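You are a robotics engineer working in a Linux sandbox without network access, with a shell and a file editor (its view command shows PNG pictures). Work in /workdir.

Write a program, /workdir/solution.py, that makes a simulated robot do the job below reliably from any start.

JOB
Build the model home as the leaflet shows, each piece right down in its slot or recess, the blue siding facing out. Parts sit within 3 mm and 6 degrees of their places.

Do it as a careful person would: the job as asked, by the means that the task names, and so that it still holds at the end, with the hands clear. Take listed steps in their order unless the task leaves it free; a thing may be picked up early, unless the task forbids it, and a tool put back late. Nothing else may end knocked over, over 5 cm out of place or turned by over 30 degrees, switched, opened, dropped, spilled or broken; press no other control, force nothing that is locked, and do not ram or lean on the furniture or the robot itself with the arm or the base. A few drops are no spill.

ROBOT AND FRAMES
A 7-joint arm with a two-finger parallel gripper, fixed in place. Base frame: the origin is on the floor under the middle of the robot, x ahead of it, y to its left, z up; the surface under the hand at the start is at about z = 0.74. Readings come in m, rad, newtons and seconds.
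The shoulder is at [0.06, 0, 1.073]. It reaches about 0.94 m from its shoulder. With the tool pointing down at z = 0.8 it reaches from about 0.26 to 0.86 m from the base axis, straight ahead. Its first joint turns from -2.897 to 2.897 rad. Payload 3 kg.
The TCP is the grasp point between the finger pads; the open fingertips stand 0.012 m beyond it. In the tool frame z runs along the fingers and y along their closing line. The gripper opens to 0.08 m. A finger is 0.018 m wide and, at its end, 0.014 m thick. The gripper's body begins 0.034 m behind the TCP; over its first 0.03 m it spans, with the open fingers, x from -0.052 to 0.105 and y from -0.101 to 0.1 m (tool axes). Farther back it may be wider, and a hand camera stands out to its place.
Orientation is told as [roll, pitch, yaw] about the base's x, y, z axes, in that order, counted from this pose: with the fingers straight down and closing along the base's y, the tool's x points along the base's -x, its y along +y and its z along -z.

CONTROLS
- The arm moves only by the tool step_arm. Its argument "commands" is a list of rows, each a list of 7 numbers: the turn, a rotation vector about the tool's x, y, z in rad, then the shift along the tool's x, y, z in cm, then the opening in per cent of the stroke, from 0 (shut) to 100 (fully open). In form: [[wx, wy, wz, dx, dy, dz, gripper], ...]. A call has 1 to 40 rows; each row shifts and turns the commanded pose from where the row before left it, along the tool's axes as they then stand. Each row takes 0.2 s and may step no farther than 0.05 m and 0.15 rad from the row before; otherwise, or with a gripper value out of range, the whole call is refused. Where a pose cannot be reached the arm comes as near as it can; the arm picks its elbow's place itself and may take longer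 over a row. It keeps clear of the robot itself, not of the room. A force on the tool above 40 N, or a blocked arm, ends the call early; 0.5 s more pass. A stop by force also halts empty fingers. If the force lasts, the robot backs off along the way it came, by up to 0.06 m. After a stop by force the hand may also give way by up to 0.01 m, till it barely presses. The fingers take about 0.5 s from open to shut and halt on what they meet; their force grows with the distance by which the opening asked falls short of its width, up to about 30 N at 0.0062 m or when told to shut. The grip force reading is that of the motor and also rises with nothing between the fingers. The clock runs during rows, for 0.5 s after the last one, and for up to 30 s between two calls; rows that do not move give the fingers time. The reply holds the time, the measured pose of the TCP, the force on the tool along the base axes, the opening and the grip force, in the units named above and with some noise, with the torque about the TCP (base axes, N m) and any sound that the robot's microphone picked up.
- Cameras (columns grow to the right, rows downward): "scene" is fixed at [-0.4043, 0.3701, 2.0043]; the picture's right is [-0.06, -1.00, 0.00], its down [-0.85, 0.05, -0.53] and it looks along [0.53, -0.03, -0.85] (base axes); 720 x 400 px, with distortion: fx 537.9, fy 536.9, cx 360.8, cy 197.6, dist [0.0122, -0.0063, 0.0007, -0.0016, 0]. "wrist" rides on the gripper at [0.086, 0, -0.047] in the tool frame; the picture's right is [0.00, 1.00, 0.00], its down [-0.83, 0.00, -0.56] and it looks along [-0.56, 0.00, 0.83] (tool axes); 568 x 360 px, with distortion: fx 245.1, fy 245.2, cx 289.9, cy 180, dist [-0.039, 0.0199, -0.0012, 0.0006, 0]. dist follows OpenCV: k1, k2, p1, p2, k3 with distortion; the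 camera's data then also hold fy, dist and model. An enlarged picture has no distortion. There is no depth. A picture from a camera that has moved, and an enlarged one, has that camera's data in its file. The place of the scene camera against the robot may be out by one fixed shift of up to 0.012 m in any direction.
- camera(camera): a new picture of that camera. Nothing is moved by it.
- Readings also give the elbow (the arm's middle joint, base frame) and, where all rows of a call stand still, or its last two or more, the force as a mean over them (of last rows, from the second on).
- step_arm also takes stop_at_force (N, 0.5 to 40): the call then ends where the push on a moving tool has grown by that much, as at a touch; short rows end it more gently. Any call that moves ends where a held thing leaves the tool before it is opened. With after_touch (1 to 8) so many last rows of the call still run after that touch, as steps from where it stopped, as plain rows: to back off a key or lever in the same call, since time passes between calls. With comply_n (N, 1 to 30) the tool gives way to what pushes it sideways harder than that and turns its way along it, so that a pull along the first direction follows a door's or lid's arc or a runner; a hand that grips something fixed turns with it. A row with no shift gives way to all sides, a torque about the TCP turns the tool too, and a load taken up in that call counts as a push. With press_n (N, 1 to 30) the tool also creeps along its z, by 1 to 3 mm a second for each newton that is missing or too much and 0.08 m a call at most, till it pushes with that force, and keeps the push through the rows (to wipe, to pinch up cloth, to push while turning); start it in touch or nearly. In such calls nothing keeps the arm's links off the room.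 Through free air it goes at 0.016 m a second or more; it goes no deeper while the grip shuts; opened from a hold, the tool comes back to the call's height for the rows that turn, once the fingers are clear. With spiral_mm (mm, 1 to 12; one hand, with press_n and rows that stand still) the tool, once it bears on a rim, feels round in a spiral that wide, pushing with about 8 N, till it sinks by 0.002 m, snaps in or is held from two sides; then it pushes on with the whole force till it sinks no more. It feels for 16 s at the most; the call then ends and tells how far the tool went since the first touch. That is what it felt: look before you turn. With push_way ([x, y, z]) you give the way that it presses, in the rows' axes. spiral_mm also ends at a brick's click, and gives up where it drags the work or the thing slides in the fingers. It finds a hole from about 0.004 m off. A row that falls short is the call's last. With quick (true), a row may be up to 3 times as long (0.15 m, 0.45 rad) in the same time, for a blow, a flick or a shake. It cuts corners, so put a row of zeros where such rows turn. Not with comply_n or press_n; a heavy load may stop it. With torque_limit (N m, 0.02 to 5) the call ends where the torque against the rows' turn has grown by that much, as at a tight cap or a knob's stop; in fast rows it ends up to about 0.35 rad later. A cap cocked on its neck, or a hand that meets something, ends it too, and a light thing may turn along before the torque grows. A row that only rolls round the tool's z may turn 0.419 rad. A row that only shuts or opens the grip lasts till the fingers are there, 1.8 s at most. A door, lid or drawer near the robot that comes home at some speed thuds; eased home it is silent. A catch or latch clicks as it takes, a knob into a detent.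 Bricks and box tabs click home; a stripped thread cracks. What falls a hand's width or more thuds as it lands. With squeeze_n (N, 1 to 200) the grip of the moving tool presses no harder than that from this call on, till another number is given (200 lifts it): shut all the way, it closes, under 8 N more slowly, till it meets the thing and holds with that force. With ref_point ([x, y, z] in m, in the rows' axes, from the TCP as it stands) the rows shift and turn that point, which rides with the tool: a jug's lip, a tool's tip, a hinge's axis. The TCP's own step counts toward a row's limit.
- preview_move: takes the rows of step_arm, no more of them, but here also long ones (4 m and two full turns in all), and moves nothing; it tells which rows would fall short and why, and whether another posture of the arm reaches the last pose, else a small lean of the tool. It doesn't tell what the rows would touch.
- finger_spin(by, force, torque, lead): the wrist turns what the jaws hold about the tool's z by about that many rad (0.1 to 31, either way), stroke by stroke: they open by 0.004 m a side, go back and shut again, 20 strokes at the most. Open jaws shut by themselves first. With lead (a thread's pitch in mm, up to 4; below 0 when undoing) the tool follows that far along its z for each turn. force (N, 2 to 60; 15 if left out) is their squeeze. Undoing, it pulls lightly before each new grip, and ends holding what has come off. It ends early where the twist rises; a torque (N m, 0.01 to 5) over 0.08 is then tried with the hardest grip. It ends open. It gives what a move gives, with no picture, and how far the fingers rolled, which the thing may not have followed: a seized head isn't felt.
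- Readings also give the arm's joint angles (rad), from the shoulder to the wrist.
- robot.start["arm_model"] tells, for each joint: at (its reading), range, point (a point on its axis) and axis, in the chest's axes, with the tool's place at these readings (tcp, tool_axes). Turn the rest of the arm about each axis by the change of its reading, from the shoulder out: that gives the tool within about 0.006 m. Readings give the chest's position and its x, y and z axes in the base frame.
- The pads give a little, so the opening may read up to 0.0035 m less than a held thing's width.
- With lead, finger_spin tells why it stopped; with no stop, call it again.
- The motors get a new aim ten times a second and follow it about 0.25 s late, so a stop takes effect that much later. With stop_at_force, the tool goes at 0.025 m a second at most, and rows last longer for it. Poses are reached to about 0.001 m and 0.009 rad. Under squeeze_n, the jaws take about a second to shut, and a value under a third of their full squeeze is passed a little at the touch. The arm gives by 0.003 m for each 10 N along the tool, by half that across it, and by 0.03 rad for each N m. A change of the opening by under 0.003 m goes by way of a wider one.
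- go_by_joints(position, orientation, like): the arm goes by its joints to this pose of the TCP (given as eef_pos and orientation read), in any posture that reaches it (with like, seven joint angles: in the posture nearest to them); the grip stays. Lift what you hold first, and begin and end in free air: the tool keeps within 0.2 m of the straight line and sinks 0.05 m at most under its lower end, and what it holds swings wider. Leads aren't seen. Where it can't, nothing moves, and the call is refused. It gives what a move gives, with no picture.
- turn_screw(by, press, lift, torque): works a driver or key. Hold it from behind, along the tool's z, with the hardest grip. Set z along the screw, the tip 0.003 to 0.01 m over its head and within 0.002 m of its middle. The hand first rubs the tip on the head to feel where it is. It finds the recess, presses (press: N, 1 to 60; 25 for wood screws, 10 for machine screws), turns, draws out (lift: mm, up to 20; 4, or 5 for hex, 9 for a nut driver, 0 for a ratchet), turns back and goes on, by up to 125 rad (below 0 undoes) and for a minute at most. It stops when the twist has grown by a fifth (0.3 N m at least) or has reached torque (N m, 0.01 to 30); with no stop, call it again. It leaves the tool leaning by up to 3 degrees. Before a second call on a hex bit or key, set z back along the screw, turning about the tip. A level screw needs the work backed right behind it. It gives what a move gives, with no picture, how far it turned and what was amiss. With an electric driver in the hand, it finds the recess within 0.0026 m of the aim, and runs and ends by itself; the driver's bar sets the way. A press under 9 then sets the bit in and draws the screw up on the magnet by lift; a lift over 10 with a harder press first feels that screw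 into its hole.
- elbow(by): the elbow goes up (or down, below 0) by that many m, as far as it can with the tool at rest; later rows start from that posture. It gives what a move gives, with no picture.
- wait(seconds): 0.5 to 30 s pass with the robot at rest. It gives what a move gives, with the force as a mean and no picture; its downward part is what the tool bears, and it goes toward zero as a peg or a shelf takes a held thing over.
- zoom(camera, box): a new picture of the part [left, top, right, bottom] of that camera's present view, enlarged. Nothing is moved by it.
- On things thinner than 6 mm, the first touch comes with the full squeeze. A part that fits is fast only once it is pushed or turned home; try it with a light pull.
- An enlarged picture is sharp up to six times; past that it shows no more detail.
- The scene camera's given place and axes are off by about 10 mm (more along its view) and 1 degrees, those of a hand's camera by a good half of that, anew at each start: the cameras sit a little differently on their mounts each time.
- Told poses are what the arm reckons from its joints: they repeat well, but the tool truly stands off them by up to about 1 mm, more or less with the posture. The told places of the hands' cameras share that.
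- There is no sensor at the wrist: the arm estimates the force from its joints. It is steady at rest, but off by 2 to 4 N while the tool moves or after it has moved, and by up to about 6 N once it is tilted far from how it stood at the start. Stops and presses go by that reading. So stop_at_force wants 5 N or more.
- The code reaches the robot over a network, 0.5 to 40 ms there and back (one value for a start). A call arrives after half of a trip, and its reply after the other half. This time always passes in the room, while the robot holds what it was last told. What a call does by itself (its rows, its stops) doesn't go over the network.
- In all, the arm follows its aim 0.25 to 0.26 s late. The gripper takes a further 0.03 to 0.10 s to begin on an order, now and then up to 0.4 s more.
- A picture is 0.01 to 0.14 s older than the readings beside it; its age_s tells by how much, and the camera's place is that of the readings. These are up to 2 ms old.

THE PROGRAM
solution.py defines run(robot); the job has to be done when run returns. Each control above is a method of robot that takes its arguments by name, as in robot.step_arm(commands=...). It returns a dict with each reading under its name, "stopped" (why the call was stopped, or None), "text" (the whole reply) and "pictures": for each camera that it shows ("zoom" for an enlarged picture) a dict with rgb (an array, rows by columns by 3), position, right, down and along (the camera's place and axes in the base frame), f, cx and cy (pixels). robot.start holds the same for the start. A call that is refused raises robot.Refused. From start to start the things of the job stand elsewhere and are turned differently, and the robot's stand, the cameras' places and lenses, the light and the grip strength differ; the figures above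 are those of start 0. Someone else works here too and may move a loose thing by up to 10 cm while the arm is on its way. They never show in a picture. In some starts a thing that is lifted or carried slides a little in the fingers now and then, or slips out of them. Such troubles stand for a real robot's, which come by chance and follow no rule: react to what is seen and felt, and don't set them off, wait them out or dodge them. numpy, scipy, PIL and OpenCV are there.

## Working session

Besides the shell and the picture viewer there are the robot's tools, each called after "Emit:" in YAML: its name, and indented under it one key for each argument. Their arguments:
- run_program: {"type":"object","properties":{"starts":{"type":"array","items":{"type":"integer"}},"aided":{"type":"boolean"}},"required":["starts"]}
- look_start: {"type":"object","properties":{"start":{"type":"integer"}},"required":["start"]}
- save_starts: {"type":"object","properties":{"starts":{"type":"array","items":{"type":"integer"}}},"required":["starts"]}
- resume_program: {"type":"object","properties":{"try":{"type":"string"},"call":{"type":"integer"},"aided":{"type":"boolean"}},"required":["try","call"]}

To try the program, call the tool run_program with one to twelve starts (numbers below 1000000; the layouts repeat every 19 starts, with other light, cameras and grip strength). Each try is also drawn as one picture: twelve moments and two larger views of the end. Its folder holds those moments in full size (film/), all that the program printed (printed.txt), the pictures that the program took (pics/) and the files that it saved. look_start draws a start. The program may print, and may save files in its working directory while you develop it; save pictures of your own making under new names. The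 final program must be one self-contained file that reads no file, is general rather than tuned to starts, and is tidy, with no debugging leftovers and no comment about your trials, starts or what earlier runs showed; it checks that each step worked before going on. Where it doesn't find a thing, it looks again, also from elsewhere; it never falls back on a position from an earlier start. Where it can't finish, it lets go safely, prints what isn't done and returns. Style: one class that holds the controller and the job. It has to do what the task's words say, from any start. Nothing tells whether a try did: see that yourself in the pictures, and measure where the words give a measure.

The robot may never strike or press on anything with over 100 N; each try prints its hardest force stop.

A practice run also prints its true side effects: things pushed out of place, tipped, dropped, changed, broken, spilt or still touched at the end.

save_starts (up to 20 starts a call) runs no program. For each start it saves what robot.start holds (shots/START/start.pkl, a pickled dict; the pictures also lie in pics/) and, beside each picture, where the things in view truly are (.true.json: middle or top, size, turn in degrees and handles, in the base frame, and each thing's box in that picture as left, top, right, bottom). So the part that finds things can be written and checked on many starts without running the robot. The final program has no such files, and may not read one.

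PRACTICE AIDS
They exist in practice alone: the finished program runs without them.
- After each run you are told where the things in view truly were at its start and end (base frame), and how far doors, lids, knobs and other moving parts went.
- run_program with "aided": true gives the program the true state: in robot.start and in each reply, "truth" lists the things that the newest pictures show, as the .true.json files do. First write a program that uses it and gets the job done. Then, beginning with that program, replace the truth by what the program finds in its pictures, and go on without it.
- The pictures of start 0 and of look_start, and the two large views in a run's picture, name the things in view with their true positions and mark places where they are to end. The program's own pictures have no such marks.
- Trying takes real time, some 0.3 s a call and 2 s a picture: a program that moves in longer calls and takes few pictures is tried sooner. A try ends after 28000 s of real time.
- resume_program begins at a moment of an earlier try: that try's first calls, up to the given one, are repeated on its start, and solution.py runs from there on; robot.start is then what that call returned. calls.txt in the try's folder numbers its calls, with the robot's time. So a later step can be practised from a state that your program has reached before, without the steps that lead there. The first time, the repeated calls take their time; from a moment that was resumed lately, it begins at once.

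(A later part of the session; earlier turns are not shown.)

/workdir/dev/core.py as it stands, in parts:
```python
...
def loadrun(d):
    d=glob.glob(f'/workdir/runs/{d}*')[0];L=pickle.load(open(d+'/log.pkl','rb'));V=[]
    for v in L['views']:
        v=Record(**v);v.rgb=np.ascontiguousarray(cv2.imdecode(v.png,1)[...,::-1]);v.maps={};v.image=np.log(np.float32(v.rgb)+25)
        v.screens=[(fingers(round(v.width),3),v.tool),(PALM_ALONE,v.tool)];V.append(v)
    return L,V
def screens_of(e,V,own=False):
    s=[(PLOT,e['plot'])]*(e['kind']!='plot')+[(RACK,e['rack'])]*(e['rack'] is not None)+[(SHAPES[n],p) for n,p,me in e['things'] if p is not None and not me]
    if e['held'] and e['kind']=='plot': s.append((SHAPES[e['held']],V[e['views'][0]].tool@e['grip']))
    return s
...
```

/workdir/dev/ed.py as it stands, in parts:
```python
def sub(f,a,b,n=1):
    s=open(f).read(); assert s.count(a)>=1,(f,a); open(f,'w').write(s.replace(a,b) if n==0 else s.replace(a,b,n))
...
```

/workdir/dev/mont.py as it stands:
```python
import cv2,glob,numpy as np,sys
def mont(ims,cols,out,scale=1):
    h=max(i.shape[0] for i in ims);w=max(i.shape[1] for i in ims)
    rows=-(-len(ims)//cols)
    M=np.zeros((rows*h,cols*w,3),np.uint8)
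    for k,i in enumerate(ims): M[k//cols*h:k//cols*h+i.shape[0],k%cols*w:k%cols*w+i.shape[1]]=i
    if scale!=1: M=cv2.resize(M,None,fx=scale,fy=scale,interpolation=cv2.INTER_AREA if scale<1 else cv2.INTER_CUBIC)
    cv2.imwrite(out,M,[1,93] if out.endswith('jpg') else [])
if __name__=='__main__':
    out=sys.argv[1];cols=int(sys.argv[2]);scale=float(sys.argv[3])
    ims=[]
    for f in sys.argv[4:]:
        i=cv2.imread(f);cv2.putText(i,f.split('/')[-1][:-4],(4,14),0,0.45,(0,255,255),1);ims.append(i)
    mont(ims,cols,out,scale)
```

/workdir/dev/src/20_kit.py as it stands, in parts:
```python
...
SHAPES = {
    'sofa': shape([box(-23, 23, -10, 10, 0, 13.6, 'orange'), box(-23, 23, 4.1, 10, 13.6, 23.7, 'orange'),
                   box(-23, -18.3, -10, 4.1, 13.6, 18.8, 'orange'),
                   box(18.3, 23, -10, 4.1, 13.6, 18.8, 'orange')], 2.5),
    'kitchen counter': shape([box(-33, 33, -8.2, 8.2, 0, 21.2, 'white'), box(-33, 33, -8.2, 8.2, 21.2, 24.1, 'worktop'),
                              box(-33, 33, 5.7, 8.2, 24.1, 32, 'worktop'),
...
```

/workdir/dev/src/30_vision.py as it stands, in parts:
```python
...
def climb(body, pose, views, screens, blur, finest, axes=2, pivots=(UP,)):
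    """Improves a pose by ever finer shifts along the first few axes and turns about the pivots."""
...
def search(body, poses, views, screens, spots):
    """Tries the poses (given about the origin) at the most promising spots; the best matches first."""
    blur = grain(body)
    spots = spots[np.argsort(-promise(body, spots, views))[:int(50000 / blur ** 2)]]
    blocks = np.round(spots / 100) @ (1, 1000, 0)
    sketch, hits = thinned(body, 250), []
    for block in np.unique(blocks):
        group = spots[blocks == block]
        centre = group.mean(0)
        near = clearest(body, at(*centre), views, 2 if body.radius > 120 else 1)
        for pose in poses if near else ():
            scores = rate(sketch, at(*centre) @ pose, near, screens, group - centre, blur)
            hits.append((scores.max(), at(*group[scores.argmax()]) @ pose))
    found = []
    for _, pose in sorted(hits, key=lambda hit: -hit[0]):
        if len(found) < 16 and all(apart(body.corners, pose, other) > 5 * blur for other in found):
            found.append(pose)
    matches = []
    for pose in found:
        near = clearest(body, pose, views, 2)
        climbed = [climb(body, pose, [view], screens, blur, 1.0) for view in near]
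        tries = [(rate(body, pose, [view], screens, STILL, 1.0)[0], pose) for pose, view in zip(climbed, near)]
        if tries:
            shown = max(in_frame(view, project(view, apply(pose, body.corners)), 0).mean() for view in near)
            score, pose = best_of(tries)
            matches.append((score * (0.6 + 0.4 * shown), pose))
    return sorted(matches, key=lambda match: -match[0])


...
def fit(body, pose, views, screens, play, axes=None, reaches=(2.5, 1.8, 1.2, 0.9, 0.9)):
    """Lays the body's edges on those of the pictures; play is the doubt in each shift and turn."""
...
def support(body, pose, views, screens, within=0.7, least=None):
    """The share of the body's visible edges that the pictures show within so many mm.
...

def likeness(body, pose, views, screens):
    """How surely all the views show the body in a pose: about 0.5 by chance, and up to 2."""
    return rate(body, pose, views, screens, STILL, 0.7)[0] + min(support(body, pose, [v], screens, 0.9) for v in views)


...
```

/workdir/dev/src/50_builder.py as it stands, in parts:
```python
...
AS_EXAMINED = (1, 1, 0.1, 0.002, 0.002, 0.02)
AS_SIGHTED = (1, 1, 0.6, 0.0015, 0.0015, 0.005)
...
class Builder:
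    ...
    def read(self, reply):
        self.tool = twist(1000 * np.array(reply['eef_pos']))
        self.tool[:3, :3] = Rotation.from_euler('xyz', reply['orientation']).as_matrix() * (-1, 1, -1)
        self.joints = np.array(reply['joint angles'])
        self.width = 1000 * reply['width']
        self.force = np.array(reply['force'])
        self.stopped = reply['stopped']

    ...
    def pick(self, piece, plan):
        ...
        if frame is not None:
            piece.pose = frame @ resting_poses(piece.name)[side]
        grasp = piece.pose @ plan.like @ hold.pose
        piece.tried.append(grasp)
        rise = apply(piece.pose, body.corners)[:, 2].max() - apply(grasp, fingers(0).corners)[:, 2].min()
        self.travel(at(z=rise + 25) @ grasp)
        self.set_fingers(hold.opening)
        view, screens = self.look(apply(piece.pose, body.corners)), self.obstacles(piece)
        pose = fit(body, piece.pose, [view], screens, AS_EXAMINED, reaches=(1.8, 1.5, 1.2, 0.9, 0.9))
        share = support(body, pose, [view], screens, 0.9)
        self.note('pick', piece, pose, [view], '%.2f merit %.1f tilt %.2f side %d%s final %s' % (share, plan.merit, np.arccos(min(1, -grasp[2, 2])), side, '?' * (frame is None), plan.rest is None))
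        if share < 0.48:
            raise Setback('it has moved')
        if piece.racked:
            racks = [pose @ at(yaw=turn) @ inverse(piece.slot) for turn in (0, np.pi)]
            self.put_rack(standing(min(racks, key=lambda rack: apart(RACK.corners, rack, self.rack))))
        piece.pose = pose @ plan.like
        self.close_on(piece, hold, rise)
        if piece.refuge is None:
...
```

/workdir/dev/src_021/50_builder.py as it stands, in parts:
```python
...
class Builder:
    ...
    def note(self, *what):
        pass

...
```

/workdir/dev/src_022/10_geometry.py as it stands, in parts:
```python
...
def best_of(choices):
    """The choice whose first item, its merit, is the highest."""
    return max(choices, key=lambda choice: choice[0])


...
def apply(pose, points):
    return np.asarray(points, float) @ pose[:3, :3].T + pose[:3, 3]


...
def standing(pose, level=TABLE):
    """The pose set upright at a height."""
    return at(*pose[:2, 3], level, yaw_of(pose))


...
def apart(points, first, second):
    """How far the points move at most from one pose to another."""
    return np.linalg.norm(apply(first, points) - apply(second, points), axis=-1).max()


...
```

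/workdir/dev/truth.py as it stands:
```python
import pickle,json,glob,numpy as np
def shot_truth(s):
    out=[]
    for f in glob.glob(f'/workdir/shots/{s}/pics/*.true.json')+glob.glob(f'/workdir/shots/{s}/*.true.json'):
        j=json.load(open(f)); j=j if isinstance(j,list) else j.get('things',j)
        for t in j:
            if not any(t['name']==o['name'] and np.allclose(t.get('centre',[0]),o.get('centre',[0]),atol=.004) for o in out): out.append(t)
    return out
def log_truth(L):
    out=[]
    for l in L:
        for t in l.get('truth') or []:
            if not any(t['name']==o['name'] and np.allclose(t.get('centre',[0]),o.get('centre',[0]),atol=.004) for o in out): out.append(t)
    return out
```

```bash
cd /workdir; ls runs | tail -30; ls runs/022* | head -30; cat dev/verify.py; cat dev/hooks.py; cat dev/core.py; cat /tmp/t7.py
```

```text
020_start134
020_start135
020_start138
020_start140
020_start145
020_start148
021_start150
021_start151
021_start152
021_start153
021_start154
021_start155
021_start156
021_start157
021_start158
021_start159
021_start160
021_start161
022_start162
022_start163
022_start164
022_start165
022_start166
022_start167
022_start168
022_start169
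022_start170
022_start171
022_start172
022_start173
runs/022_start162:
calls.txt
film
film.png
pics
printed.txt
solution.py

runs/022_start163:
calls.txt
film
film.png
pics
printed.txt
solution.py

runs/022_start164:
calls.txt
film
film.png
pics
printed.txt
solution.py

runs/022_start165:
calls.txt
film
film.png
pics
printed.txt
exec(open('/workdir/dev/core.py').read())
Z=dict(zip(['sofa','kitchen counter','bed','bathtub','roof','porch','steps','tree'],[776,780,777,773,840.5,768,758,779]))
for d in sorted(glob.glob(f'/workdir/runs/{sys.argv[1]}*')):
    L=pickle.load(open(d+'/log.pkl','rb'));last={}
    T=[(v['n'],v['truth']) for v in L['views'] if v['truth']]
    when={}
    for e in L['log']:
        if e['kind']=='inspect': when[e['step']]=e['n']
    for n,tr in T:
        P=[t for t in tr if t['name']=='model plot']
        if not P: continue
        back=inverse(tpose(P[0]))
        for step,(name,home,_) in enumerate(BUILD):
            if n<when.get(step,1e9)-1: continue
            for t in tr:
                if t['name']=='model '+name:
                    c=apply(back,1000*np.array(t['centre']));off=c[:2]-apply(home,SHAPES[name].middle)[:2]
                    if np.linalg.norm(off)<20:
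                        like=LIKE_TURNS.get(name,1)
                        last[step]=(np.linalg.norm(off),c[2]+740-Z.get(name,791),0 if name=='tree' else np.degrees(wrap(like*(np.radians(t['yaw']-P[0]['yaw'])-yaw_of(home))))/like,t['tilt'])
    bad=[(BUILD[s][0],np.round(last[s],1)) if s in last else (BUILD[s][0],'unseen') for s in range(15) if s not in last or last[s][0]>2.3 or abs(last[s][1])>1 or abs(last[s][2])>3 or last[s][3]>2]
    print(d[-12:],'worst',np.round(abs(np.array(list(last.values()))).max(0),1),bad)


# ======== development hooks ========
import pickle, time, traceback, resource
np.set_printoptions(suppress=True, linewidth=200, precision=1)
STRESS = 0
DROP = 0
class Spy:
    def __init__(s, robot, out):
        s.robot, s.out, s.start, s.Refused, s.n, s.truth, s.t = robot, out, robot.start, robot.Refused, 0, None, 0
    def __getattr__(s, name):
        def call(**k):
            s.n += 1
            try: r = getattr(s.robot, name)(**k)
            except s.Refused as e:
                s.out.write(f'   #{s.n} {name} REFUSED {e}\n'); raise
            s.truth = r.get('truth', s.truth); s.t = r.get('time', s.t)
            if (r.get('stopped') and 'as much as was asked' not in r['text']) or 'sound' in r.get('text', '') or 'heard' in r.get('text', '') or k.get('spiral_mm'):
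                extra = [l[:200] for l in r['text'].split('\n') if l.split(':')[0] not in ('time','eef_pos','orientation','torque','finger_force','joint angles','elbow','chest position','chest axes','truth') and 'joints allow' not in l]
                s.out.write(f'   #{s.n} {name} {extra}\n')
            return r
        return call
class Dev(Builder):
    def note(s, kind, piece, pose, views, info):
        spy = s.robot; name = 'model ' + (piece.name if piece else 'plot'); body = piece.body if piece else PLOT
        line = f'#{spy.n} t{spy.t:.0f} {kind} {name[6:]} {info}'
        mid = apply(pose, body.middle)
        if views and spy.truth:
            T = [t for t in spy.truth if t['name'] == name]
            if T:
                t = min(T, key=lambda t: np.linalg.norm(1000 * np.array(t['centre']) - mid))
                line += f" vs truth {mid - 1000 * np.array(t['centre'])} yaw {np.degrees(wrap(np.arctan2(pose[1,0],pose[0,0]) - np.radians(t['yaw']))):.1f} tilt {t['tilt']}"
        if kind == 'held':
            d = step_to(s.grip, inverse(views[0].tool) @ pose, s.pads()); line += f' by {d[:3]} {(1e3 * d[3:]).round()}'
        if kind == 'inspect': line += f' off {(inverse(s.plot) @ pose - piece.home)[:3, 3]} {(1e3 * turn_of(inverse(s.plot @ piece.home) @ pose)).round()}'
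        if kind == 'plot': line += f' moved {(pose - s.plot)[:3, 3]} {(1e3 * turn_of(pose @ inverse(s.plot))).round()}'
        if kind in ('entry', 'down', 'spiral', 'end'):
            d = step_to(s.plot @ piece.home, pose, s.tool @ s.pads()); line += f' off {d[:3]} {(1e3 * d[3:]).round()}'
        spy.out.write(line + '\n'); spy.out.flush()
        s.log.append(dict(n=spy.n, kind=kind, name=name[6:], step=piece and piece.step, pose=pose, info=info, truth=spy.truth if views else None, plot=s.plot, rack=s.rack, grip=s.grip, tool=s.tool, aim=s.aim,
            held=s.held and s.held.name, placed=[p.step for p in s.pieces if p.placed], poses=[p.pose for p in s.pieces],
            things=[(p.name, s.plot @ p.home if p.placed else p.pose, p is piece) for p in s.pieces if p is not s.held], views=[v.id for v in views]))
    inject, skipped = np.zeros(2), 0
    def over(s, place, rise, shift=(0, 0)): return super().over(place, rise, np.add(shift, s.inject))
    def insert(s, place, depth, aside, take_aim):
        if STRESS:
            rng = np.random.default_rng(int(abs(s.plot[0, 3]) * 100) + s.robot.n); a = rng.uniform(0, 2 * np.pi)
            s.inject = STRESS * np.array([np.cos(a), np.sin(a) * (0.5 if s.held.name in WALLS else 1)])
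            s.robot.out.write(f'#{s.robot.n} t0 inject {s.held.name} {s.inject}\n')
        try: super().insert(place, depth, aside, take_aim)
        finally: s.inject = np.zeros(2)
    was_dropped, pending, began = (), None, 0
    def let_fall(s):
        s.pending = None; s.robot.out.write(f'#{s.robot.n} t{s.robot.t:.0f} DROP {s.held.name} z {(s.tool @ s.grip)[2, 3] - TABLE:.0f} in plot {(inverse(s.plot) @ s.tool)[:2, 3]}\n')
        s.set_fingers(s.held_width + 14); s.set_fingers(0)
        raise Setback('dropped by the hook')
    def hop(s, joints):
        if s.pending and s.pending.random() < 0.6:
            super().hop(s.joints + s.pending.uniform(0.05, 1) * (joints - s.joints)); s.let_fall()
        return super().hop(joints)
    def travel(s, goal):
        p = s.held
        if DROP and p and p.step not in s.was_dropped:
            seed = int(abs(s.plot[0, 3]) * 1000); s.was_dropped += (p.step,); rng = np.random.default_rng(seed + p.step)
            if rng.random() < DROP[p.name in WALLS]: s.pending = rng
        super().travel(goal)
        if s.pending: s.let_fall()
    def recover(s):
        if s.robot.t > 4000: raise RuntimeError('too long')
        if s.robot.t > s.began + (420 if DROP else 900) and not s.held: raise Impasse('given up by the hook')
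        super().recover()
    def photograph(s, box):
        v = super().photograph(box); v.id = len(s.views)
        s.views.append(Record(id=v.id, n=s.robot.n, truth=s.robot.truth, focal=v.focal, width=v.width, centre=v.centre, reported=v.reported, reading=v.reading,
            png=cv2.imencode('.jpg', v.rgb[..., ::-1], [1, 96, cv2.IMWRITE_JPEG_SAMPLING_FACTOR, cv2.IMWRITE_JPEG_SAMPLING_FACTOR_444])[1]))
        return v
    def dump(s):
        keep = lambda v: {k: x for k, x in vars(s.place_camera(v)).items() if k != 'screens'}
        pickle.dump(dict(log=s.log, views=[keep(v) for v in s.views], mount=s.mount, told_mount=s.told_mount, bias=s.bias, plot=s.plot, white=s.white,
            leaflet=s.leaflet and (vars(s.leaflet[0]), s.leaflet[1]), charts=(s.table_top, s.table_room)), open('log.pkl', 'wb'))
    def persist(s, step, piece):
        s.began = s.robot.t
        try: super().persist(step, piece)
        except Impasse as e:
            if not DROP or s.held: raise
            print(f'SKIPPED {piece.name}: {e}'); s.skipped += 1; piece.trail = []
            if s.skipped > 1: raise
        finally: s.dump()
def run(robot):
    out = open('notes.txt', 'w'); spy = Spy(robot, out); b = Dev(spy); pickle.dump({k: v for k, v in robot.start.items()}, open('start.pkl', 'wb')); b.log, b.views = [], []; t0 = time.time()
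    import builtins
    def say(*a): out.write(f'#{spy.n} >>> ' + ' '.join(map(str, a)) + '\n'); said.append(a[0]); (said.count(a[0]) < 2 and 'hook' not in a[0] or 'SKIP' in a[0]) and builtins.print(*a)
    said = []
    globals()['print'] = say
    try: b.build(); b.retire()
    except (Impasse, Setback) as e: say(f'Stopped: {e}'); b.retire()
    except Exception: say(traceback.format_exc()[-700:])
    finally:
        out.write(f'real {time.time() - t0:.0f}s cpu {time.process_time():.0f}s rss {resource.getrusage(0).ru_maxrss // 1024} sim {spy.t:.0f}s calls {spy.n} pics {len(b.views)} mount {b.mount[:3, 3]} {1e3 * turn_of(b.mount)}\n'); out.close()
        b.dump()
import glob,os,pickle,sys
for f in sorted(glob.glob('/workdir/dev/src/[0-8]*.py')): exec(compile(open(f).read(),f,'exec'))
sys.path.insert(0,'/workdir/dev')
from mont import mont
from truth import log_truth
np.set_printoptions(suppress=True,linewidth=200,precision=2)
def eefpose(r):
    P=np.eye(4);P[:3,:3]=Rotation.from_euler('xyz',r['orientation']).as_matrix()@np.diag([-1.,1,-1]);P[:3,3]=1000*np.array(r['eef_pos']);return P
def oldview(l,white=np.zeros(3,np.float32)):
    c=l['pic'];P=np.eye(4);P[:3,:3]=Rotation.from_matrix(np.array([c['right'],c['down'],c['along']]).T).as_matrix();P[:3,3]=1000*c['position']
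    tool=eefpose(l['r'])
    return Record(rgb=c['rgb'],image=np.log(np.float32(c['rgb'])+25),focal=c['f'],centre=np.array([c['cx'],c['cy']]),told=P,camera=P,tool=tool,screens=[(fingers(round(1000*l['r']['width']),3),tool)],maps={},white=white,tag=l['tag'])
def overlay(v,items,screens=[],k=1):
    im=cv2.resize(v.rgb[:,:,::-1],None,fx=k,fy=k,interpolation=cv2.INTER_CUBIC)
    for b,p in items:
        e=visible_edges(b,p,v,screens)
        for q,w in zip(e.pixels,e.weights): cv2.circle(im,tuple(int(x) for x in ((q+.5)*k-.5)*16),14,(255,0,255) if w==1 else (0,255,255),-1,cv2.LINE_AA,4)
    return im
def tpose(t,z=TABLE): return at(1000*t['centre'][0],1000*t['centre'][1],z,np.radians(t['yaw']))
def table_white(views):
    t=np.concatenate([log_colours(v.rgb[::6,::6]).reshape(-1,3) for v in views])
    t=t[(t[:,2]>4.7)&(abs(t[:,0]+.08)<.17)&(abs(t[:,1]-.06)<.14)]
    return np.float32(np.median(t,0))
def load(s):
    L=pickle.load(open(f'/workdir/runs/009_start{s}/log.pkl','rb'));T=log_truth(L)
    V=[oldview(l) for l in L if 'pic' in l];w=table_white([v for v in V if v.tag=='survey'])
    for v in V: v.white=w
    return V,T
STARTS=[19,20,22,24,25,27,28,32,33,34,35,37]
def loadrun(d):
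    d=glob.glob(f'/workdir/runs/{d}*')[0];L=pickle.load(open(d+'/log.pkl','rb'));V=[]
    for v in L['views']:
        v=Record(**v);v.rgb=np.ascontiguousarray(cv2.imdecode(v.png,1)[...,::-1]);v.maps={};v.image=np.log(np.float32(v.rgb)+25)
        v.screens=[(fingers(round(v.width),3),v.tool),(PALM_ALONE,v.tool)];V.append(v)
    return L,V
def screens_of(e,V,own=False):
    s=[(PLOT,e['plot'])]*(e['kind']!='plot')+[(RACK,e['rack'])]*(e['rack'] is not None)+[(SHAPES[n],p) for n,p,me in e['things'] if p is not None and not me]
    if e['held'] and e['kind']=='plot': s.append((SHAPES[e['held']],V[e['views'][0]].tool@e['grip']))
    return s
def shownotes(d,pick,out='/workdir/dev/a.jpg',cols=4,k=.8):
    L,V=loadrun(d);ims=[]
    for e in L['log']:
        if e['views'] and pick(e):
            for i in e['views']:
                im=overlay(V[i],[(SHAPES.get(e['name'],PLOT),e['pose'])],screens_of(e,V));cv2.putText(im,f"#{V[i].n} {e['kind']} {e['name']}",(4,16),0,.55,(0,255,255),2);ims.append(im)
    if out: mont(ims,cols,out,k)
    return ims
def rebuild(d,n,cls=None):
    """A Builder in the state of the last log entry up to call n."""
    L=pickle.load(open(glob.glob(f'/workdir/runs/{d}*')[0]+'/log.pkl','rb'))
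    st=pickle.load(open(glob.glob(f'/workdir/runs/{d}*')[0]+'/start.pkl','rb')) if os.path.exists(glob.glob(f'/workdir/runs/{d}*')[0]+'/start.pkl') else pickle.load(open(f"/workdir/shots/{int(d.split('start')[1])%19}/start.pkl",'rb'))
    B=(cls or Builder)(Record(start=st));e=[e for e in L['log'] if e['n']<=n][-1]
    B.mount,B.told_mount,B.bias,B.white=L['mount'],L['told_mount'],L['bias'],L['white'];B.table_top,B.table_room=L['charts']
    B.leaflet=L['leaflet'] and (Record(**L['leaflet'][0]),L['leaflet'][1]);B.plot,B.rack=e['plot'],e['rack'];B.tool,B.aim,B.grip=e['tool'],e['aim'],e['grip']
    for p,q in zip(B.pieces,e['poses']):
        p.pose=q;p.placed=p.step in e['placed']
        p.racked=p.slot is not None and not p.placed and q is not None and apart(p.body.middle,q,B.rack@p.slot)<8
    if e['held']: B.held=B.pieces[e['step']] if e['step'] is not None else None
    B.house=assembled(PLOT,[(o.body,o.home) for o in B.pieces if o.placed],5);B.joints=posture(B.arm,B.tool)
    return B,e,L
def plan_map(B,extra=[]):
    im=np.where(B.table_top,200,90).astype(np.uint8);im[B.table_room>0]=235
    im=cv2.cvtColor(cv2.resize(im,None,fx=2.5,fy=2.5,interpolation=cv2.INTER_NEAREST),cv2.COLOR_GRAY2BGR)
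    px=lambda p:np.int32((p[...,1::-1]+CHART_REACH)/2)
    for b,p in B.obstacles()+extra:
        for s in b.solids: cv2.polylines(im,[cv2.convexHull(px(apply(p,np.concatenate(s.faces[:2]))))],True,(0,0,200),1)
    cv2.circle(im,tuple(int(v) for v in px(SHOULDER)),5,(255,0,0),-1);cv2.circle(im,tuple(int(v) for v in px(SHOULDER)),400,(255,0,0),1)
    return im[::-1,::-1][:600,100:800].copy()
Builder.note=lambda s,*a:None
import json
def rawviews(d,pick=None):
    """Views from the saved pictures of a try without hooks."""
    d=glob.glob(f'/workdir/runs/{d}*')[0];V=[]
    fs=sorted(glob.glob(d+'/pics/*_zoom.png'),key=lambda f:int(os.path.basename(f).split('_')[0]))
    for i,f in enumerate(fs):
        if pick is not None and i not in pick: V.append(None);continue
        c=json.load(open(f[:-3]+'json'));rgb=np.ascontiguousarray(cv2.imread(f)[...,::-1]);P=Builder.told_pose(c)
        V.append(Record(rgb=rgb,image=np.log(np.float32(rgb)+25),focal=c['f'],maps={},centre=np.array([c['cx'],c['cy']]),told=P,camera=P,screens=[],white=np.float32([-0.06,0.06,5.28])))
    return V
exec(open('/workdir/dev/core.py').read())
cases={'022_start163':((473,358,-44),[('tree',(668,427),(267,268),269),('tree',(668,427),(270,271),272),('tree',(668,427),(273,274),275),('tree',(668,427),(279,280),281)]),
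       '022_start172':((407,480,-43),[('tree',None,(174,175),176),('tree',None,(177,178),179),('tree',None,(183,184),185),('tree',None,(189,190),191)])}
for d,((x,y,a),cs) in cases.items():
    V=rawviews(d,set(range(17))|{i for c in cs for i in (*c[2],c[3])})
    w=np.float32(np.median(table_tones(V[:10]),0))
    for v in V:
        if v: v.white=w
    guess=at(x,y,740,np.radians(a));close=V[12:17]+clearest(PLOT,guess,V[:10],2)
    mount,plot,used=calibrate(close,guess);print(d,'mount',mount[:3,3],1e3*turn_of(mount),'plot',plot[:3,3],used)
    for v in V:
        if v: v.camera=v.told@mount
    print(' residual per view',[ (fit(PLOT,plot,[v],[],(3,3,.01,1e-4,1e-4,.01))-plot)[:2,3].round(1) for v in close])
    for name,xy,ex,pk in cs:
        b=SHAPES[name];v=V[ex[0]];ray=v.camera[:3,:3]@np.r_[(np.array([284,180])-v.centre)/v.focal,1];p=v.camera[:3,3]+ray*(769-v.camera[2,3])/ray[2]
        vs=[V[i] for i in ex];pose=climb(b,at(*p[:2],740),vs,[],3,.7);pose=fit(b,pose,vs,[],ON_TABLE,reaches=(1.5,1.2,.9,.9))
        free=fit(b,climb(b,pose,vs,[],2.8,.7,3,pose[:3,:3].T),vs,[],ANYHOW,reaches=(1.5,1.2,.9,.9))
        each=[fit(b,climb(b,standing(pose),[v],[],3,.7),[v],[],(4,4,.01,1e-4,1e-4,.1),reaches=(1.5,1.2,.9,.9)) for v in vs+[V[pk]]]
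        q=fit(b,standing(pose),[V[pk]],[],AS_EXAMINED,reaches=(1.8,1.5,1.2,.9,.9))
        print(name,pose[:3,3],'like %.2f'%likeness(b,pose,vs,[]),'free',free[:3,3],'%.3f %.2f'%(free[2,2],likeness(b,free,vs,[])),'each',[e[:2,3].round(1) for e in each],['%.2f'%support(b,e,[v],[],.9) for e,v in zip(each,vs+[V[pk]])],'pick',q[:2,3],'%.2f'%support(b,q,[V[pk]],[],.9))
```

```bash
cd /workdir; export OMP_NUM_THREADS=1; python3 /tmp/t7.py; for s in 162 163 164 165 166 167 168 169 170 171 172 173; do echo "== $s: $(tail -1 runs/022_start$s/calls.txt | cut -c1-60) pics $(ls runs/022_start$s/pics/*zoom.png | wc -l)"; cat runs/022_start$s/printed.txt | sort | uniq -c; done
```

```text
022_start163 mount [-0.88  2.66  2.  ] [ 6.35 -7.65  3.14] plot [473.65 358.94 740.  ] 7
 residual per view [array([-0.2,  0.1]), array([0.3, 0.3]), array([ 0.6, -0.3]), array([-0.4, -0.1]), array([ 0.1, -0. ]), array([-0.4,  0.2]), array([0., 0.])]
tree [667.96 427.74 740.04] like 1.62 free [668.07 427.83 740.66] 1.000 1.60 each [array([669. , 428.2]), array([667.9, 427.5]), array([669.7, 425. ])] ['0.98', '0.98', '0.98'] pick [668.45 427.53] 0.33
tree [667.97 427.62 740.03] like 1.53 free [668.1  427.7  740.77] 1.000 1.53 each [array([669.1, 428.2]), array([667.9, 427.4]), array([669.8, 425.6])] ['0.98', '0.97', '0.99'] pick [668.74 427.87] 0.37
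tree [667.94 427.89 739.87] like 1.50 free [668.05 427.76 740.99] 1.000 1.51 each [array([669.4, 428.1]), array([667.8, 427.6]), array([669.2, 425.5])] ['0.97', '0.97', '0.98'] pick [668.06 428.08] 0.34
tree [667.91 427.7  739.85] like 1.47 free [668.12 428.15 741.94] 1.000 1.42 each [array([669.4, 428.5]), array([667.9, 427.4]), array([669.5, 428.6])] ['0.98', '0.95', '0.97'] pick [669.37 428.56] 0.98
022_start172 mount [ 5.41  2.87 -1.04] [ 4.02 -3.64 -1.94] plot [408.08 479.89 740.  ] 6
 residual per view [array([-0.3,  0.3]), array([0.1, 0.4]), array([ 1. , -0.9]), array([-0.6, -0.2]), array([-0.2,  0.3]), array([0.1, 0.1])]
tree [480.37 664.66 740.13] like 1.53 free [480.45 664.68 741.39] 1.000 1.70 each [array([481.8, 665.3]), array([480.3, 664.7]), array([482.3, 662. ])] ['0.98', '0.98', '0.97'] pick [481.19 665.36] 0.41
tree [480.19 664.4  740.31] like 1.52 free [480.19 664.48 741.24] 1.000 1.59 each [array([481.7, 665.4]), array([480.1, 664.5]), array([481.2, 662.1])] ['0.98', '0.99', '0.97'] pick [480.93 663.76] 0.45
tree [480.   664.37 740.09] like 1.49 free [480.05 664.5  740.81] 1.000 1.52 each [array([481.5, 665.6]), array([480. , 664.3]), array([480.7, 662.3])] ['0.98', '0.98', '0.98'] pick [480.14 663.74] 0.37
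tree [479.99 664.49 739.95] like 1.42 free [480.13 664.32 741.53] 1.000 1.48 each [array([481.7, 665.5]), array([480. , 664.4]), array([479.9, 662.8])] ['0.98', '0.98', '0.98'] pick [479.85 662.79] 0.98
== 162: 572 856.7 s step_arm pics 182
      1 The model home is built.
== 163: 886 1456.8 s step_arm pics 295
      1 The model home is built.
      2 partition: it has moved
      1 steps: it has moved
      4 tree: it has moved
== 164: 624 926.6 s step_arm pics 195
      1 The model home is built.
== 165: 561 822.4 s step_arm pics 185
      1 The model home is built.
      1 kitchen counter: it has moved
== 166: 567 854.2 s step_arm pics 182
      1 The model home is built.
== 167: 600 890.4 s step_arm pics 192
      1 The model home is built.
      1 porch: it has moved
== 168: 608 890.5 s step_arm pics 192
      1 The model home is built.
== 169: 713 1081.5 s step_arm pics 240
      1 The model home is built.
      1 window wall: it has moved
      1 window wall: the fingers missed it
== 170: 566 837.1 s step_arm pics 182
      1 The model home is built.
== 171: 602 884.8 s step_arm pics 194
      1 The model home is built.
      1 roof: it has moved
== 172: 668 1075.3 s step_arm pics 216
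      1 The model home is built.
      1 bed: it has moved
      1 partition: it has moved
      5 tree: it has moved
== 173: 892 1395.9 s step_arm pics 272
      1 The model home is built.
      1 bathtub: it has moved
      1 roof: the arm was stopped on its way (the held thing left the tool; the commanded pose is now the measured one)
      1 tree: the arm was stopped on its way (stopped in row 4: the held thing left the tool; the commanded pose is now the measured one)
```

```bash
cd /workdir; cat dev/ed.py dev/mk.sh dev/n.sh; python3 - <<'E'
exec(open('/workdir/dev/ed.py').read())
sub(V,'''def likeness(body''','''def resight(body, pose, view, screens, play, blur, doubt, within=0.7, least=None):
    """The support for a body at a pose or, with some doubt, a little beside it, and the pose that the view shows."""
    matches = []
    for guess, discount in ((pose, 0), (climb(body, pose, [view], screens, blur, 0.75), doubt)):
        seen = fit(body, guess, [view], screens, play, reaches=(1.8, 1.5, 1.2, 0.9, 0.9))
        matches.append((support(body, seen, [view], screens, within, least) - discount, seen))
    return best_of(matches)


def likeness(body''')
sub(B,'''        matches = []
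        for guess, doubt in ((start, 0), (climb(self.house, start, [view], screens, 3, 0.75), 0.08)):
            pose = fit(self.house, guess, [view], screens, AS_SIGHTED, reaches=(1.8, 1.2, 0.9, 0.9))
            matches.append((support(self.house, pose, [view], screens, least=25) - doubt, pose))
        merit, pose = best_of(matches)
        self.note('plot', None, pose, [view], ' '.join('%.2f' % m[0] for m in matches))
''','''        merit, pose = resight(self.house, start, view, screens, AS_SIGHTED, 3, 0.08, least=25)
        self.note('plot', None, pose, [view], '%.2f' % merit)
''')
sub(B,'''        pose = fit(body, piece.pose, [view], screens, AS_EXAMINED, reaches=(1.8, 1.5, 1.2, 0.9, 0.9))
        share = support(body, pose, [view], screens, 0.9)
''','''        share, pose = resight(body, piece.pose, view, screens, AS_EXAMINED, 1.5, 0.2, 0.9)
''')
E
cat > /tmp/t8.py <<'E'
exec(open('/workdir/dev/core.py').read())
for d in sorted(glob.glob('/workdir/runs/02[01]_*')):
    L,V=loadrun(os.path.basename(d))
    for e in L['log']:
        if e['kind']=='pick':
            b=SHAPES[e['name']];v=V[e['views'][0]];start=e['poses'][e['step']];sc=screens_of(e,V)
            old=float(e['info'].split()[0])
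            s,p=resight(b,start,v,sc,AS_EXAMINED,1.5,0.2,0.9)
            if abs(s-old)>0.03 or old<0.62:
                T=[t for t in e['truth'] or [] if t['name']=='model '+e['name']]
                off=min(np.linalg.norm((apply(p,b.middle)-1000*np.array(t['centre']))[:2]) for t in T) if T else -1
                print(d[-12:],e['n'],e['name'],'old %.2f new %.2f moved %.1f truth off %.1f'%(old,s,apart(b.middle,p,start),off),flush=True)
E
export OMP_NUM_THREADS=1; time python3 /tmp/t8.py
```

```text
def sub(f,a,b,n=1):
    s=open(f).read(); assert s.count(a)>=1,(f,a); open(f,'w').write(s.replace(a,b) if n==0 else s.replace(a,b,n))
def cut(f,a,b,new):
    s=open(f).read(); i=s.index(a); j=s.index(b,i) if b else len(s); open(f,'w').write(s[:i]+new+s[j:])
G='/workdir/dev/src/10_geometry.py';V='/workdir/dev/src/30_vision.py';B='/workdir/dev/src/50_builder.py';K='/workdir/dev/src/20_kit.py';A='/workdir/dev/src/40_arm.py';H='/workdir/dev/hooks.py'
cd /workdir; cat dev/src/[0-8]*.py > solution.py
if [ "$1" != final ]; then cat dev/hooks.py >> solution.py; else sed -i '/^ *self\.note(/d' solution.py; fi
python3 -m py_compile solution.py && wc -l solution.py; rm -rf __pycache__
# usage: n.sh run pattern
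sed -e 's/(array(//; s/ vs truth//; s/np.float64//g; s/  */ /g; s/\[ /[/g' /workdir/runs/$1*/notes.txt | grep -E "${2:-.}" | cut -c1-170
020_start128 142 bathtub old 0.88 new 0.76 moved 0.1 truth off 1.5
020_start128 306 bathtub old 0.54 new 0.65 moved 0.6 truth off 1.2
020_start130 143 bathtub old 0.05 new 0.05 moved 0.1 truth off 93.5
020_start130 256 bathtub old 0.57 new 0.57 moved 0.3 truth off 1.4
020_start130 330 bathtub old 0.51 new 0.97 moved 1.4 truth off 1.1
020_start132 80 kitchen counter old 0.03 new 0.03 moved 0.1 truth off 94.5
020_start133 75 kitchen counter old 0.09 new 0.09 moved 0.2 truth off 60.5
020_start135 418 roof old 0.98 new 0.93 moved 0.4 truth off 1.4
020_start138 112 bed old 0.67 new 0.71 moved 1.8 truth off 1.2
020_start140 302 end wall old 0.60 new 0.79 moved 1.4 truth off 0.2
020_start145 557 steps old 0.42 new 0.58 moved 2.3 truth off 1.0
020_start145 566 steps old 0.89 new 0.77 moved 1.9 truth off 0.8
020_start145 588 steps old 0.42 new 0.59 moved 2.1 truth off 1.0
020_start145 619 steps old 0.41 new 0.56 moved 2.1 truth off 1.2
020_start148 42 sofa old 0.15 new 0.15 moved 0.7 truth off 69.8
021_start151 44 sofa old 0.07 new 0.07 moved 0.2 truth off 99.7
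021_start153 111 bed old 0.12 new 0.12 moved 1.6 truth off 77.4
021_start154 43 sofa old 0.89 new 0.93 moved 1.0 truth off 0.3
021_start155 428 roof old 0.17 new 0.17 moved 0.1 truth off 87.7
021_start156 321 end wall old 0.75 new 0.79 moved 2.5 truth off 1.1
021_start156 507 porch old 0.57 new 0.78 moved 2.0 truth off 1.2
021_start156 542 steps old 0.63 new 0.79 moved 2.1 truth off 1.5
021_start156 614 tree old 0.66 new 0.77 moved 2.3 truth off 1.3
021_start157 44 sofa old 0.13 new 0.15 moved 0.7 truth off 98.6
021_start158 77 kitchen counter old 0.08 new 0.09 moved 0.6 truth off 96.4
021_start158 369 door wall old 0.66 new 0.76 moved 3.5 truth off 2.7
021_start161 76 kitchen counter old 0.04 new 0.05 moved 0.2 truth off 69.9
021_start161 123 bed old 0.89 new 0.93 moved 1.5 truth off 0.6
real	2m4.396s
user	1m54.695s
sys	0m4.251s
```

```bash
cd /workdir; cp dev/src_022/* dev/src/; python3 - <<'E'
exec(open('/workdir/dev/ed.py').read())
sub(V,'''def likeness(body''','''def confirm(body, pose, view, screens):
    """The support for a body in a view from a new side, which may show it a few mm off, and its pose there."""
    matches = []
    for wider, doubt in (((), 0), ((4.5, 3.5, 2.5), 0.1)):
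        seen = fit(body, pose, [view], screens, AS_EXAMINED, reaches=wider + (1.8, 1.5, 1.2, 0.9, 0.9))
        matches.append((support(body, seen, [view], screens, 0.9) - doubt, seen))
    return best_of(matches)


def likeness(body''')
sub(B,'''        pose = fit(body, piece.pose, [view], screens, AS_EXAMINED, reaches=(1.8, 1.5, 1.2, 0.9, 0.9))
        share = support(body, pose, [view], screens, 0.9)
''','''        share, pose = confirm(body, piece.pose, view, screens)
''')
s=open('/tmp/t8.py').read().replace('resight(b,start,v,sc,AS_EXAMINED,1.5,0.2,0.9)','confirm(b,start,v,sc)').replace("""print(d[-12:],e['n'],e['name'],""","""print(d[-12:],e['n'],e['name'],'was off %.1f'%(min(np.linalg.norm((apply(e['pose'],b.middle)-1000*np.array(t['centre']))[:2]) for t in T) if T else -1),""")
open('/tmp/t8.py','w').write(s)
s=open('/tmp/t7.py').read().replace("q=fit(b,standing(pose),[V[pk]],[],AS_EXAMINED,reaches=(1.8,1.5,1.2,.9,.9))","q=confirm(b,standing(pose),V[pk],[])[1]")
open('/tmp/t7.py','w').write(s)
E
export OMP_NUM_THREADS=1; (python3 /tmp/t7.py | sed 's/.*pick/pick/' > /tmp/o7.txt &) ; python3 /tmp/t8.py; cat /tmp/o7.txt
```

```text
020_start128 142 bathtub was off 1.5 old 0.88 new 0.76 moved 0.1 truth off 1.5
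020_start128 306 bathtub was off 1.4 old 0.54 new 0.70 moved 0.3 truth off 0.9
020_start130 143 bathtub was off 93.4 old 0.05 new 0.05 moved 0.1 truth off 93.5
020_start130 256 bathtub was off 1.4 old 0.57 new 0.57 moved 0.3 truth off 1.4
020_start130 330 bathtub was off 1.1 old 0.51 new 0.97 moved 1.4 truth off 1.1
020_start132 80 kitchen counter was off 94.6 old 0.03 new 0.03 moved 0.1 truth off 94.5
020_start133 75 kitchen counter was off 60.5 old 0.09 new 0.09 moved 0.2 truth off 60.5
020_start135 418 roof was off 1.7 old 0.98 new 0.93 moved 0.4 truth off 1.4
020_start138 112 bed was off 0.7 old 0.67 new 0.74 moved 1.7 truth off 1.5
020_start140 302 end wall was off 1.5 old 0.60 new 0.59 moved 0.2 truth off 1.5
020_start145 557 steps was off 1.3 old 0.42 new 0.69 moved 2.2 truth off 1.0
020_start145 588 steps was off 0.9 old 0.42 new 0.69 moved 2.1 truth off 1.0
020_start145 619 steps was off 0.9 old 0.41 new 0.77 moved 2.8 truth off 1.6
020_start145 650 steps was off 0.6 old 0.78 new 0.87 moved 2.5 truth off 1.7
020_start148 42 sofa was off 69.9 old 0.15 new 0.15 moved 0.7 truth off 69.8
021_start151 44 sofa was off 99.8 old 0.07 new 0.07 moved 0.2 truth off 99.7
021_start153 111 bed was off 77.4 old 0.12 new 0.12 moved 1.6 truth off 77.4
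021_start154 43 sofa was off 0.3 old 0.89 new 0.93 moved 1.0 truth off 0.3
021_start155 428 roof was off 87.7 old 0.17 new 0.17 moved 0.1 truth off 87.7
021_start156 507 porch was off 1.8 old 0.57 new 0.88 moved 2.0 truth off 1.2
021_start156 542 steps was off 1.5 old 0.63 new 0.89 moved 2.1 truth off 1.5
021_start156 614 tree was off 0.6 old 0.66 new 0.87 moved 2.3 truth off 1.3
021_start157 44 sofa was off 98.7 old 0.13 new 0.15 moved 0.7 truth off 98.6
021_start158 77 kitchen counter was off 96.4 old 0.08 new 0.09 moved 0.6 truth off 96.4
021_start161 76 kitchen counter was off 69.6 old 0.04 new 0.05 moved 0.2 truth off 69.9
021_start161 123 bed was off 0.6 old 0.89 new 0.93 moved 1.5 truth off 0.6
021_start161 478 steps was off 1.4 old 0.83 new 0.89 moved 0.7 truth off 2.4
022_start163 mount [-0.88  2.66  2.  ] [ 6.35 -7.65  3.14] plot [473.65 358.94 740.  ] 7
 residual per view [array([-0.2,  0.1]), array([0.3, 0.3]), array([ 0.6, -0.3]), array([-0.4, -0.1]), array([ 0.1, -0. ]), array([-0.4,  0.2]), array([0., 0.])]
pick [669.69 425.01] 0.98
pick [669.77 425.62] 0.99
pick [669.11 425.52] 0.99
pick [669.37 428.56] 0.98
022_start172 mount [ 5.41  2.87 -1.04] [ 4.02 -3.64 -1.94] plot [408.08 479.89 740.  ] 6
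 residual per view [array([-0.3,  0.3]), array([0.1, 0.4]), array([ 1. , -0.9]), array([-0.6, -0.2]), array([-0.2,  0.3]), array([0.1, 0.1])]
pick [482.3  662.06] 0.98
pick [481.22 662.14] 0.97
pick [480.75 662.41] 0.98
pick [479.85 662.79] 0.98
```

```bash
cd /workdir; sh dev/mk.sh
```

```text
2047 solution.py
```

Emit:
run_program:
  starts: [163,169,172,173]
  aided: true

```text
start 163: the program ran to its end; ended at 1465 s after 820 calls; force stops 0; side effects: none; picture: runs/023_start163/film.png
truly, at the start (base frame, m): model plot middle [0.473, 0.358, 0.754], turned -44.0 degrees; model door wall middle [0.347, 0.558, 0.78], turned 46.0 degrees; model window wall middle [0.317, 0.587, 0.78], turned 46.0 degrees; model end wall middle [0.204, 0.59, 0.78], turned 46.0 degrees; model end wall middle [0.307, 0.699, 0.78], turned 46.0 degrees; model partition middle [0.234, 0.561, 0.78], turned 46.0 degrees; model partition middle [0.338, 0.67, 0.78], turned 46.0 degrees; model kitchen counter middle [0.383, 0.232, 0.756], turned -144.0 degrees; model sofa middle [0.673, -0.001, 0.752], turned -159.0 degrees; model bathtub middle [0.573, 0.523, 0.749], turned -178.0 degrees; model bed middle [0.756, 0.021, 0.753], turned -162.0 degrees; model porch middle [0.606, 0.167, 0.758], turned -114.0 degrees; model steps middle [0.746, -0.075, 0.748], turned 104.0 degrees; model tree middle [0.633, 0.048, 0.769], turned -93.0 degrees; model tree middle [0.668, 0.427, 0.769], turned -124.0 degrees; model roof middle [0.759, 0.221, 0.763], turned 160.0 degrees
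truly, at the end (base frame, m): model plot middle [0.47, 0.353, 0.754], turned -43.0 degrees; model door wall middle [0.448, 0.33, 0.791], turned -43.0 degrees; model window wall middle [0.526, 0.413, 0.791], turned 137.0 degrees; model end wall middle [0.587, 0.278, 0.791], turned 47.0 degrees; model partition middle [0.496, 0.363, 0.791], turned 47.0 degrees; model sofa middle [0.496, 0.413, 0.776], turned -43.0 degrees; model porch middle [0.399, 0.343, 0.768], turned 137.0 degrees; model tree middle [0.475, 0.249, 0.779], turned 128.0 degrees; model roof middle [0.542, 0.321, 0.84], turned 137.0 degrees; model leaflet middle [0.694, 0.6, 0.873], turned -43.0 degrees
The model home is built.

start 169: the program ran to its end; ended at 1042 s after 643 calls; force stops 0; side effects: none; picture: runs/023_start169/film.png
truly, at the start (base frame, m): model plot middle [0.353, 0.37, 0.754], turned -42.0 degrees; model door wall middle [0.143, 0.504, 0.78], turned 35.0 degrees; model window wall middle [0.119, 0.538, 0.78], turned 35.0 degrees; model end wall middle [0.009, 0.563, 0.78], turned 35.0 degrees; model end wall middle [0.132, 0.65, 0.78], turned 35.0 degrees; model partition middle [0.034, 0.529, 0.78], turned 35.0 degrees; model partition middle [0.156, 0.615, 0.78], turned 35.0 degrees; model kitchen counter middle [0.558, 0.076, 0.756], turned 176.0 degrees; model sofa middle [0.28, 0.215, 0.752], turned -93.0 degrees; model bathtub middle [0.588, 0.306, 0.749], turned 137.0 degrees; model bed middle [0.429, 0.133, 0.753], turned -104.0 degrees; model porch middle [0.628, 0.117, 0.758], turned 109.0 degrees; model steps middle [0.546, 0.234, 0.748], turned -7.0 degrees; model tree middle [0.23, 0.255, 0.769], turned -2.0 degrees; model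 tree middle [0.494, 0.013, 0.769], turned -39.0 degrees; model roof middle [0.723, 0.353, 0.763], turned 72.0 degrees
truly, at the end (base frame, m): model plot middle [0.353, 0.37, 0.754], turned -42.0 degrees; model door wall middle [0.332, 0.347, 0.791], turned -42.0 degrees; model window wall middle [0.408, 0.431, 0.791], turned 138.0 degrees; model end wall middle [0.268, 0.481, 0.791], turned -132.0 degrees; model partition middle [0.38, 0.38, 0.791], turned 48.0 degrees; model kitchen counter middle [0.33, 0.48, 0.78], turned -42.0 degrees; model sofa middle [0.377, 0.43, 0.776], turned -42.0 degrees; model porch middle [0.282, 0.358, 0.768], turned -42.0 degrees; model steps middle [0.265, 0.34, 0.758], turned -42.0 degrees; model tree middle [0.361, 0.267, 0.779], turned -78.0 degrees; model tree middle [0.212, 0.4, 0.779], turned 46.0 degrees; model roof middle [0.425, 0.34, 0.84], turned 138.0 degrees; model leaflet middle [0.488, 0.58, 0.873], turned -44.0 degrees
The model home is built.

start 172: the program ran to its end; ended at 1025 s after 613 calls; force stops 0; side effects: none; picture: runs/023_start172/film.png
truly, at the start (base frame, m): model plot middle [0.407, 0.48, 0.754], turned -43.0 degrees; model door wall middle [0.247, 0.675, 0.78], turned 48.0 degrees; model window wall middle [0.216, 0.703, 0.78], turned 48.0 degrees; model end wall middle [0.103, 0.704, 0.78], turned 48.0 degrees; model end wall middle [0.204, 0.815, 0.78], turned 48.0 degrees; model partition middle [0.134, 0.676, 0.78], turned 48.0 degrees; model partition middle [0.235, 0.787, 0.78], turned 48.0 degrees; model kitchen counter middle [0.493, 0.214, 0.756], turned 8.0 degrees; model sofa middle [0.572, 0.338, 0.752], turned -39.0 degrees; model bathtub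 middle [0.541, 0.188, 0.749], turned 137.0 degrees; model bed middle [0.718, 0.166, 0.753], turned -140.0 degrees; model porch middle [0.59, 0.15, 0.758], turned -114.0 degrees; model steps middle [0.691, 0.359, 0.748], turned 51.0 degrees; model tree middle [0.479, 0.664, 0.769], turned -65.0 degrees; model tree middle [0.513, 0.573, 0.769], turned -151.0 degrees; model roof middle [0.816, 0.295, 0.763], turned 27.0 degrees
truly, at the end (base frame, m): model plot middle [0.407, 0.48, 0.754], turned -43.0 degrees; model door wall middle [0.385, 0.457, 0.791], turned -43.0 degrees; model window wall middle [0.462, 0.541, 0.791], turned 137.0 degrees; model end wall middle [0.323, 0.592, 0.791], turned -133.0 degrees; model partition middle [0.433, 0.49, 0.791], turned 47.0 degrees; model kitchen counter middle [0.385, 0.589, 0.78], turned -43.0 degrees; model sofa middle [0.432, 0.54, 0.776], turned -43.0 degrees; model porch middle [0.335, 0.469, 0.768], turned -43.0 degrees; model tree middle [0.413, 0.377, 0.779], turned -101.0 degrees; model roof middle [0.478, 0.448, 0.841], turned 137.0 degrees
bed: it has moved
end wall: it has moved
The model home is built.

start 173: the program ran to its end; ended at 975 s after 624 calls; force stops 0; side effects: none; picture: runs/023_start173/film.png
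truly, at the start (base frame, m): model plot middle [0.476, 0.431, 0.754], turned -45.0 degrees; model door wall middle [0.278, 0.59, 0.78], turned 51.0 degrees; model window wall middle [0.245, 0.617, 0.78], turned 51.0 degrees; model end wall middle [0.132, 0.612, 0.78], turned 51.0 degrees; model end wall middle [0.227, 0.728, 0.78], turned 51.0 degrees; model partition middle [0.165, 0.585, 0.78], turned 51.0 degrees; model partition middle [0.26, 0.702, 0.78], turned 51.0 degrees; model kitchen counter middle [0.6, 0.219, 0.756], turned -14.0 degrees; model sofa middle [0.492, 0.17, 0.752], turned -31.0 degrees; model bathtub middle [0.67, 0.19, 0.749], turned 77.0 degrees; model bed middle [0.717, -0.052, 0.753], turned -135.0 degrees; model porch middle [0.728, 0.06, 0.758], turned 172.0 degrees; model steps middle [0.612, 0.063, 0.748], turned -135.0 degrees; model tree middle [0.581, 0.118, 0.769], turned -62.0 degrees; model tree middle [0.598, 0.501, 0.769], turned -18.0 degrees; model roof middle [0.845, 0.246, 0.763], turned 81.0 degrees
truly, at the end (base frame, m): model plot middle [0.476, 0.431, 0.754], turned -45.0 degrees; model door wall middle [0.454, 0.409, 0.791], turned -45.0 degrees; model window wall middle [0.534, 0.49, 0.791], turned 135.0 degrees; model end wall middle [0.397, 0.545, 0.791], turned -135.0 degrees; model partition middle [0.503, 0.44, 0.791], turned 45.0 degrees; model kitchen counter middle [0.459, 0.541, 0.78], turned -45.0 degrees; model sofa middle [0.504, 0.49, 0.776], turned -45.0 degrees; model porch middle [0.405, 0.423, 0.768], turned -45.0 degrees; model tree middle [0.337, 0.469, 0.779], turned 6.0 degrees; model tree middle [0.479, 0.328, 0.779], turned 15.0 degrees; model roof middle [0.547, 0.396, 0.84],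 turned 135.0 degrees; model leaflet middle [0.654, 0.667, 0.873], turned -41.0 degrees
The model home is built.
```

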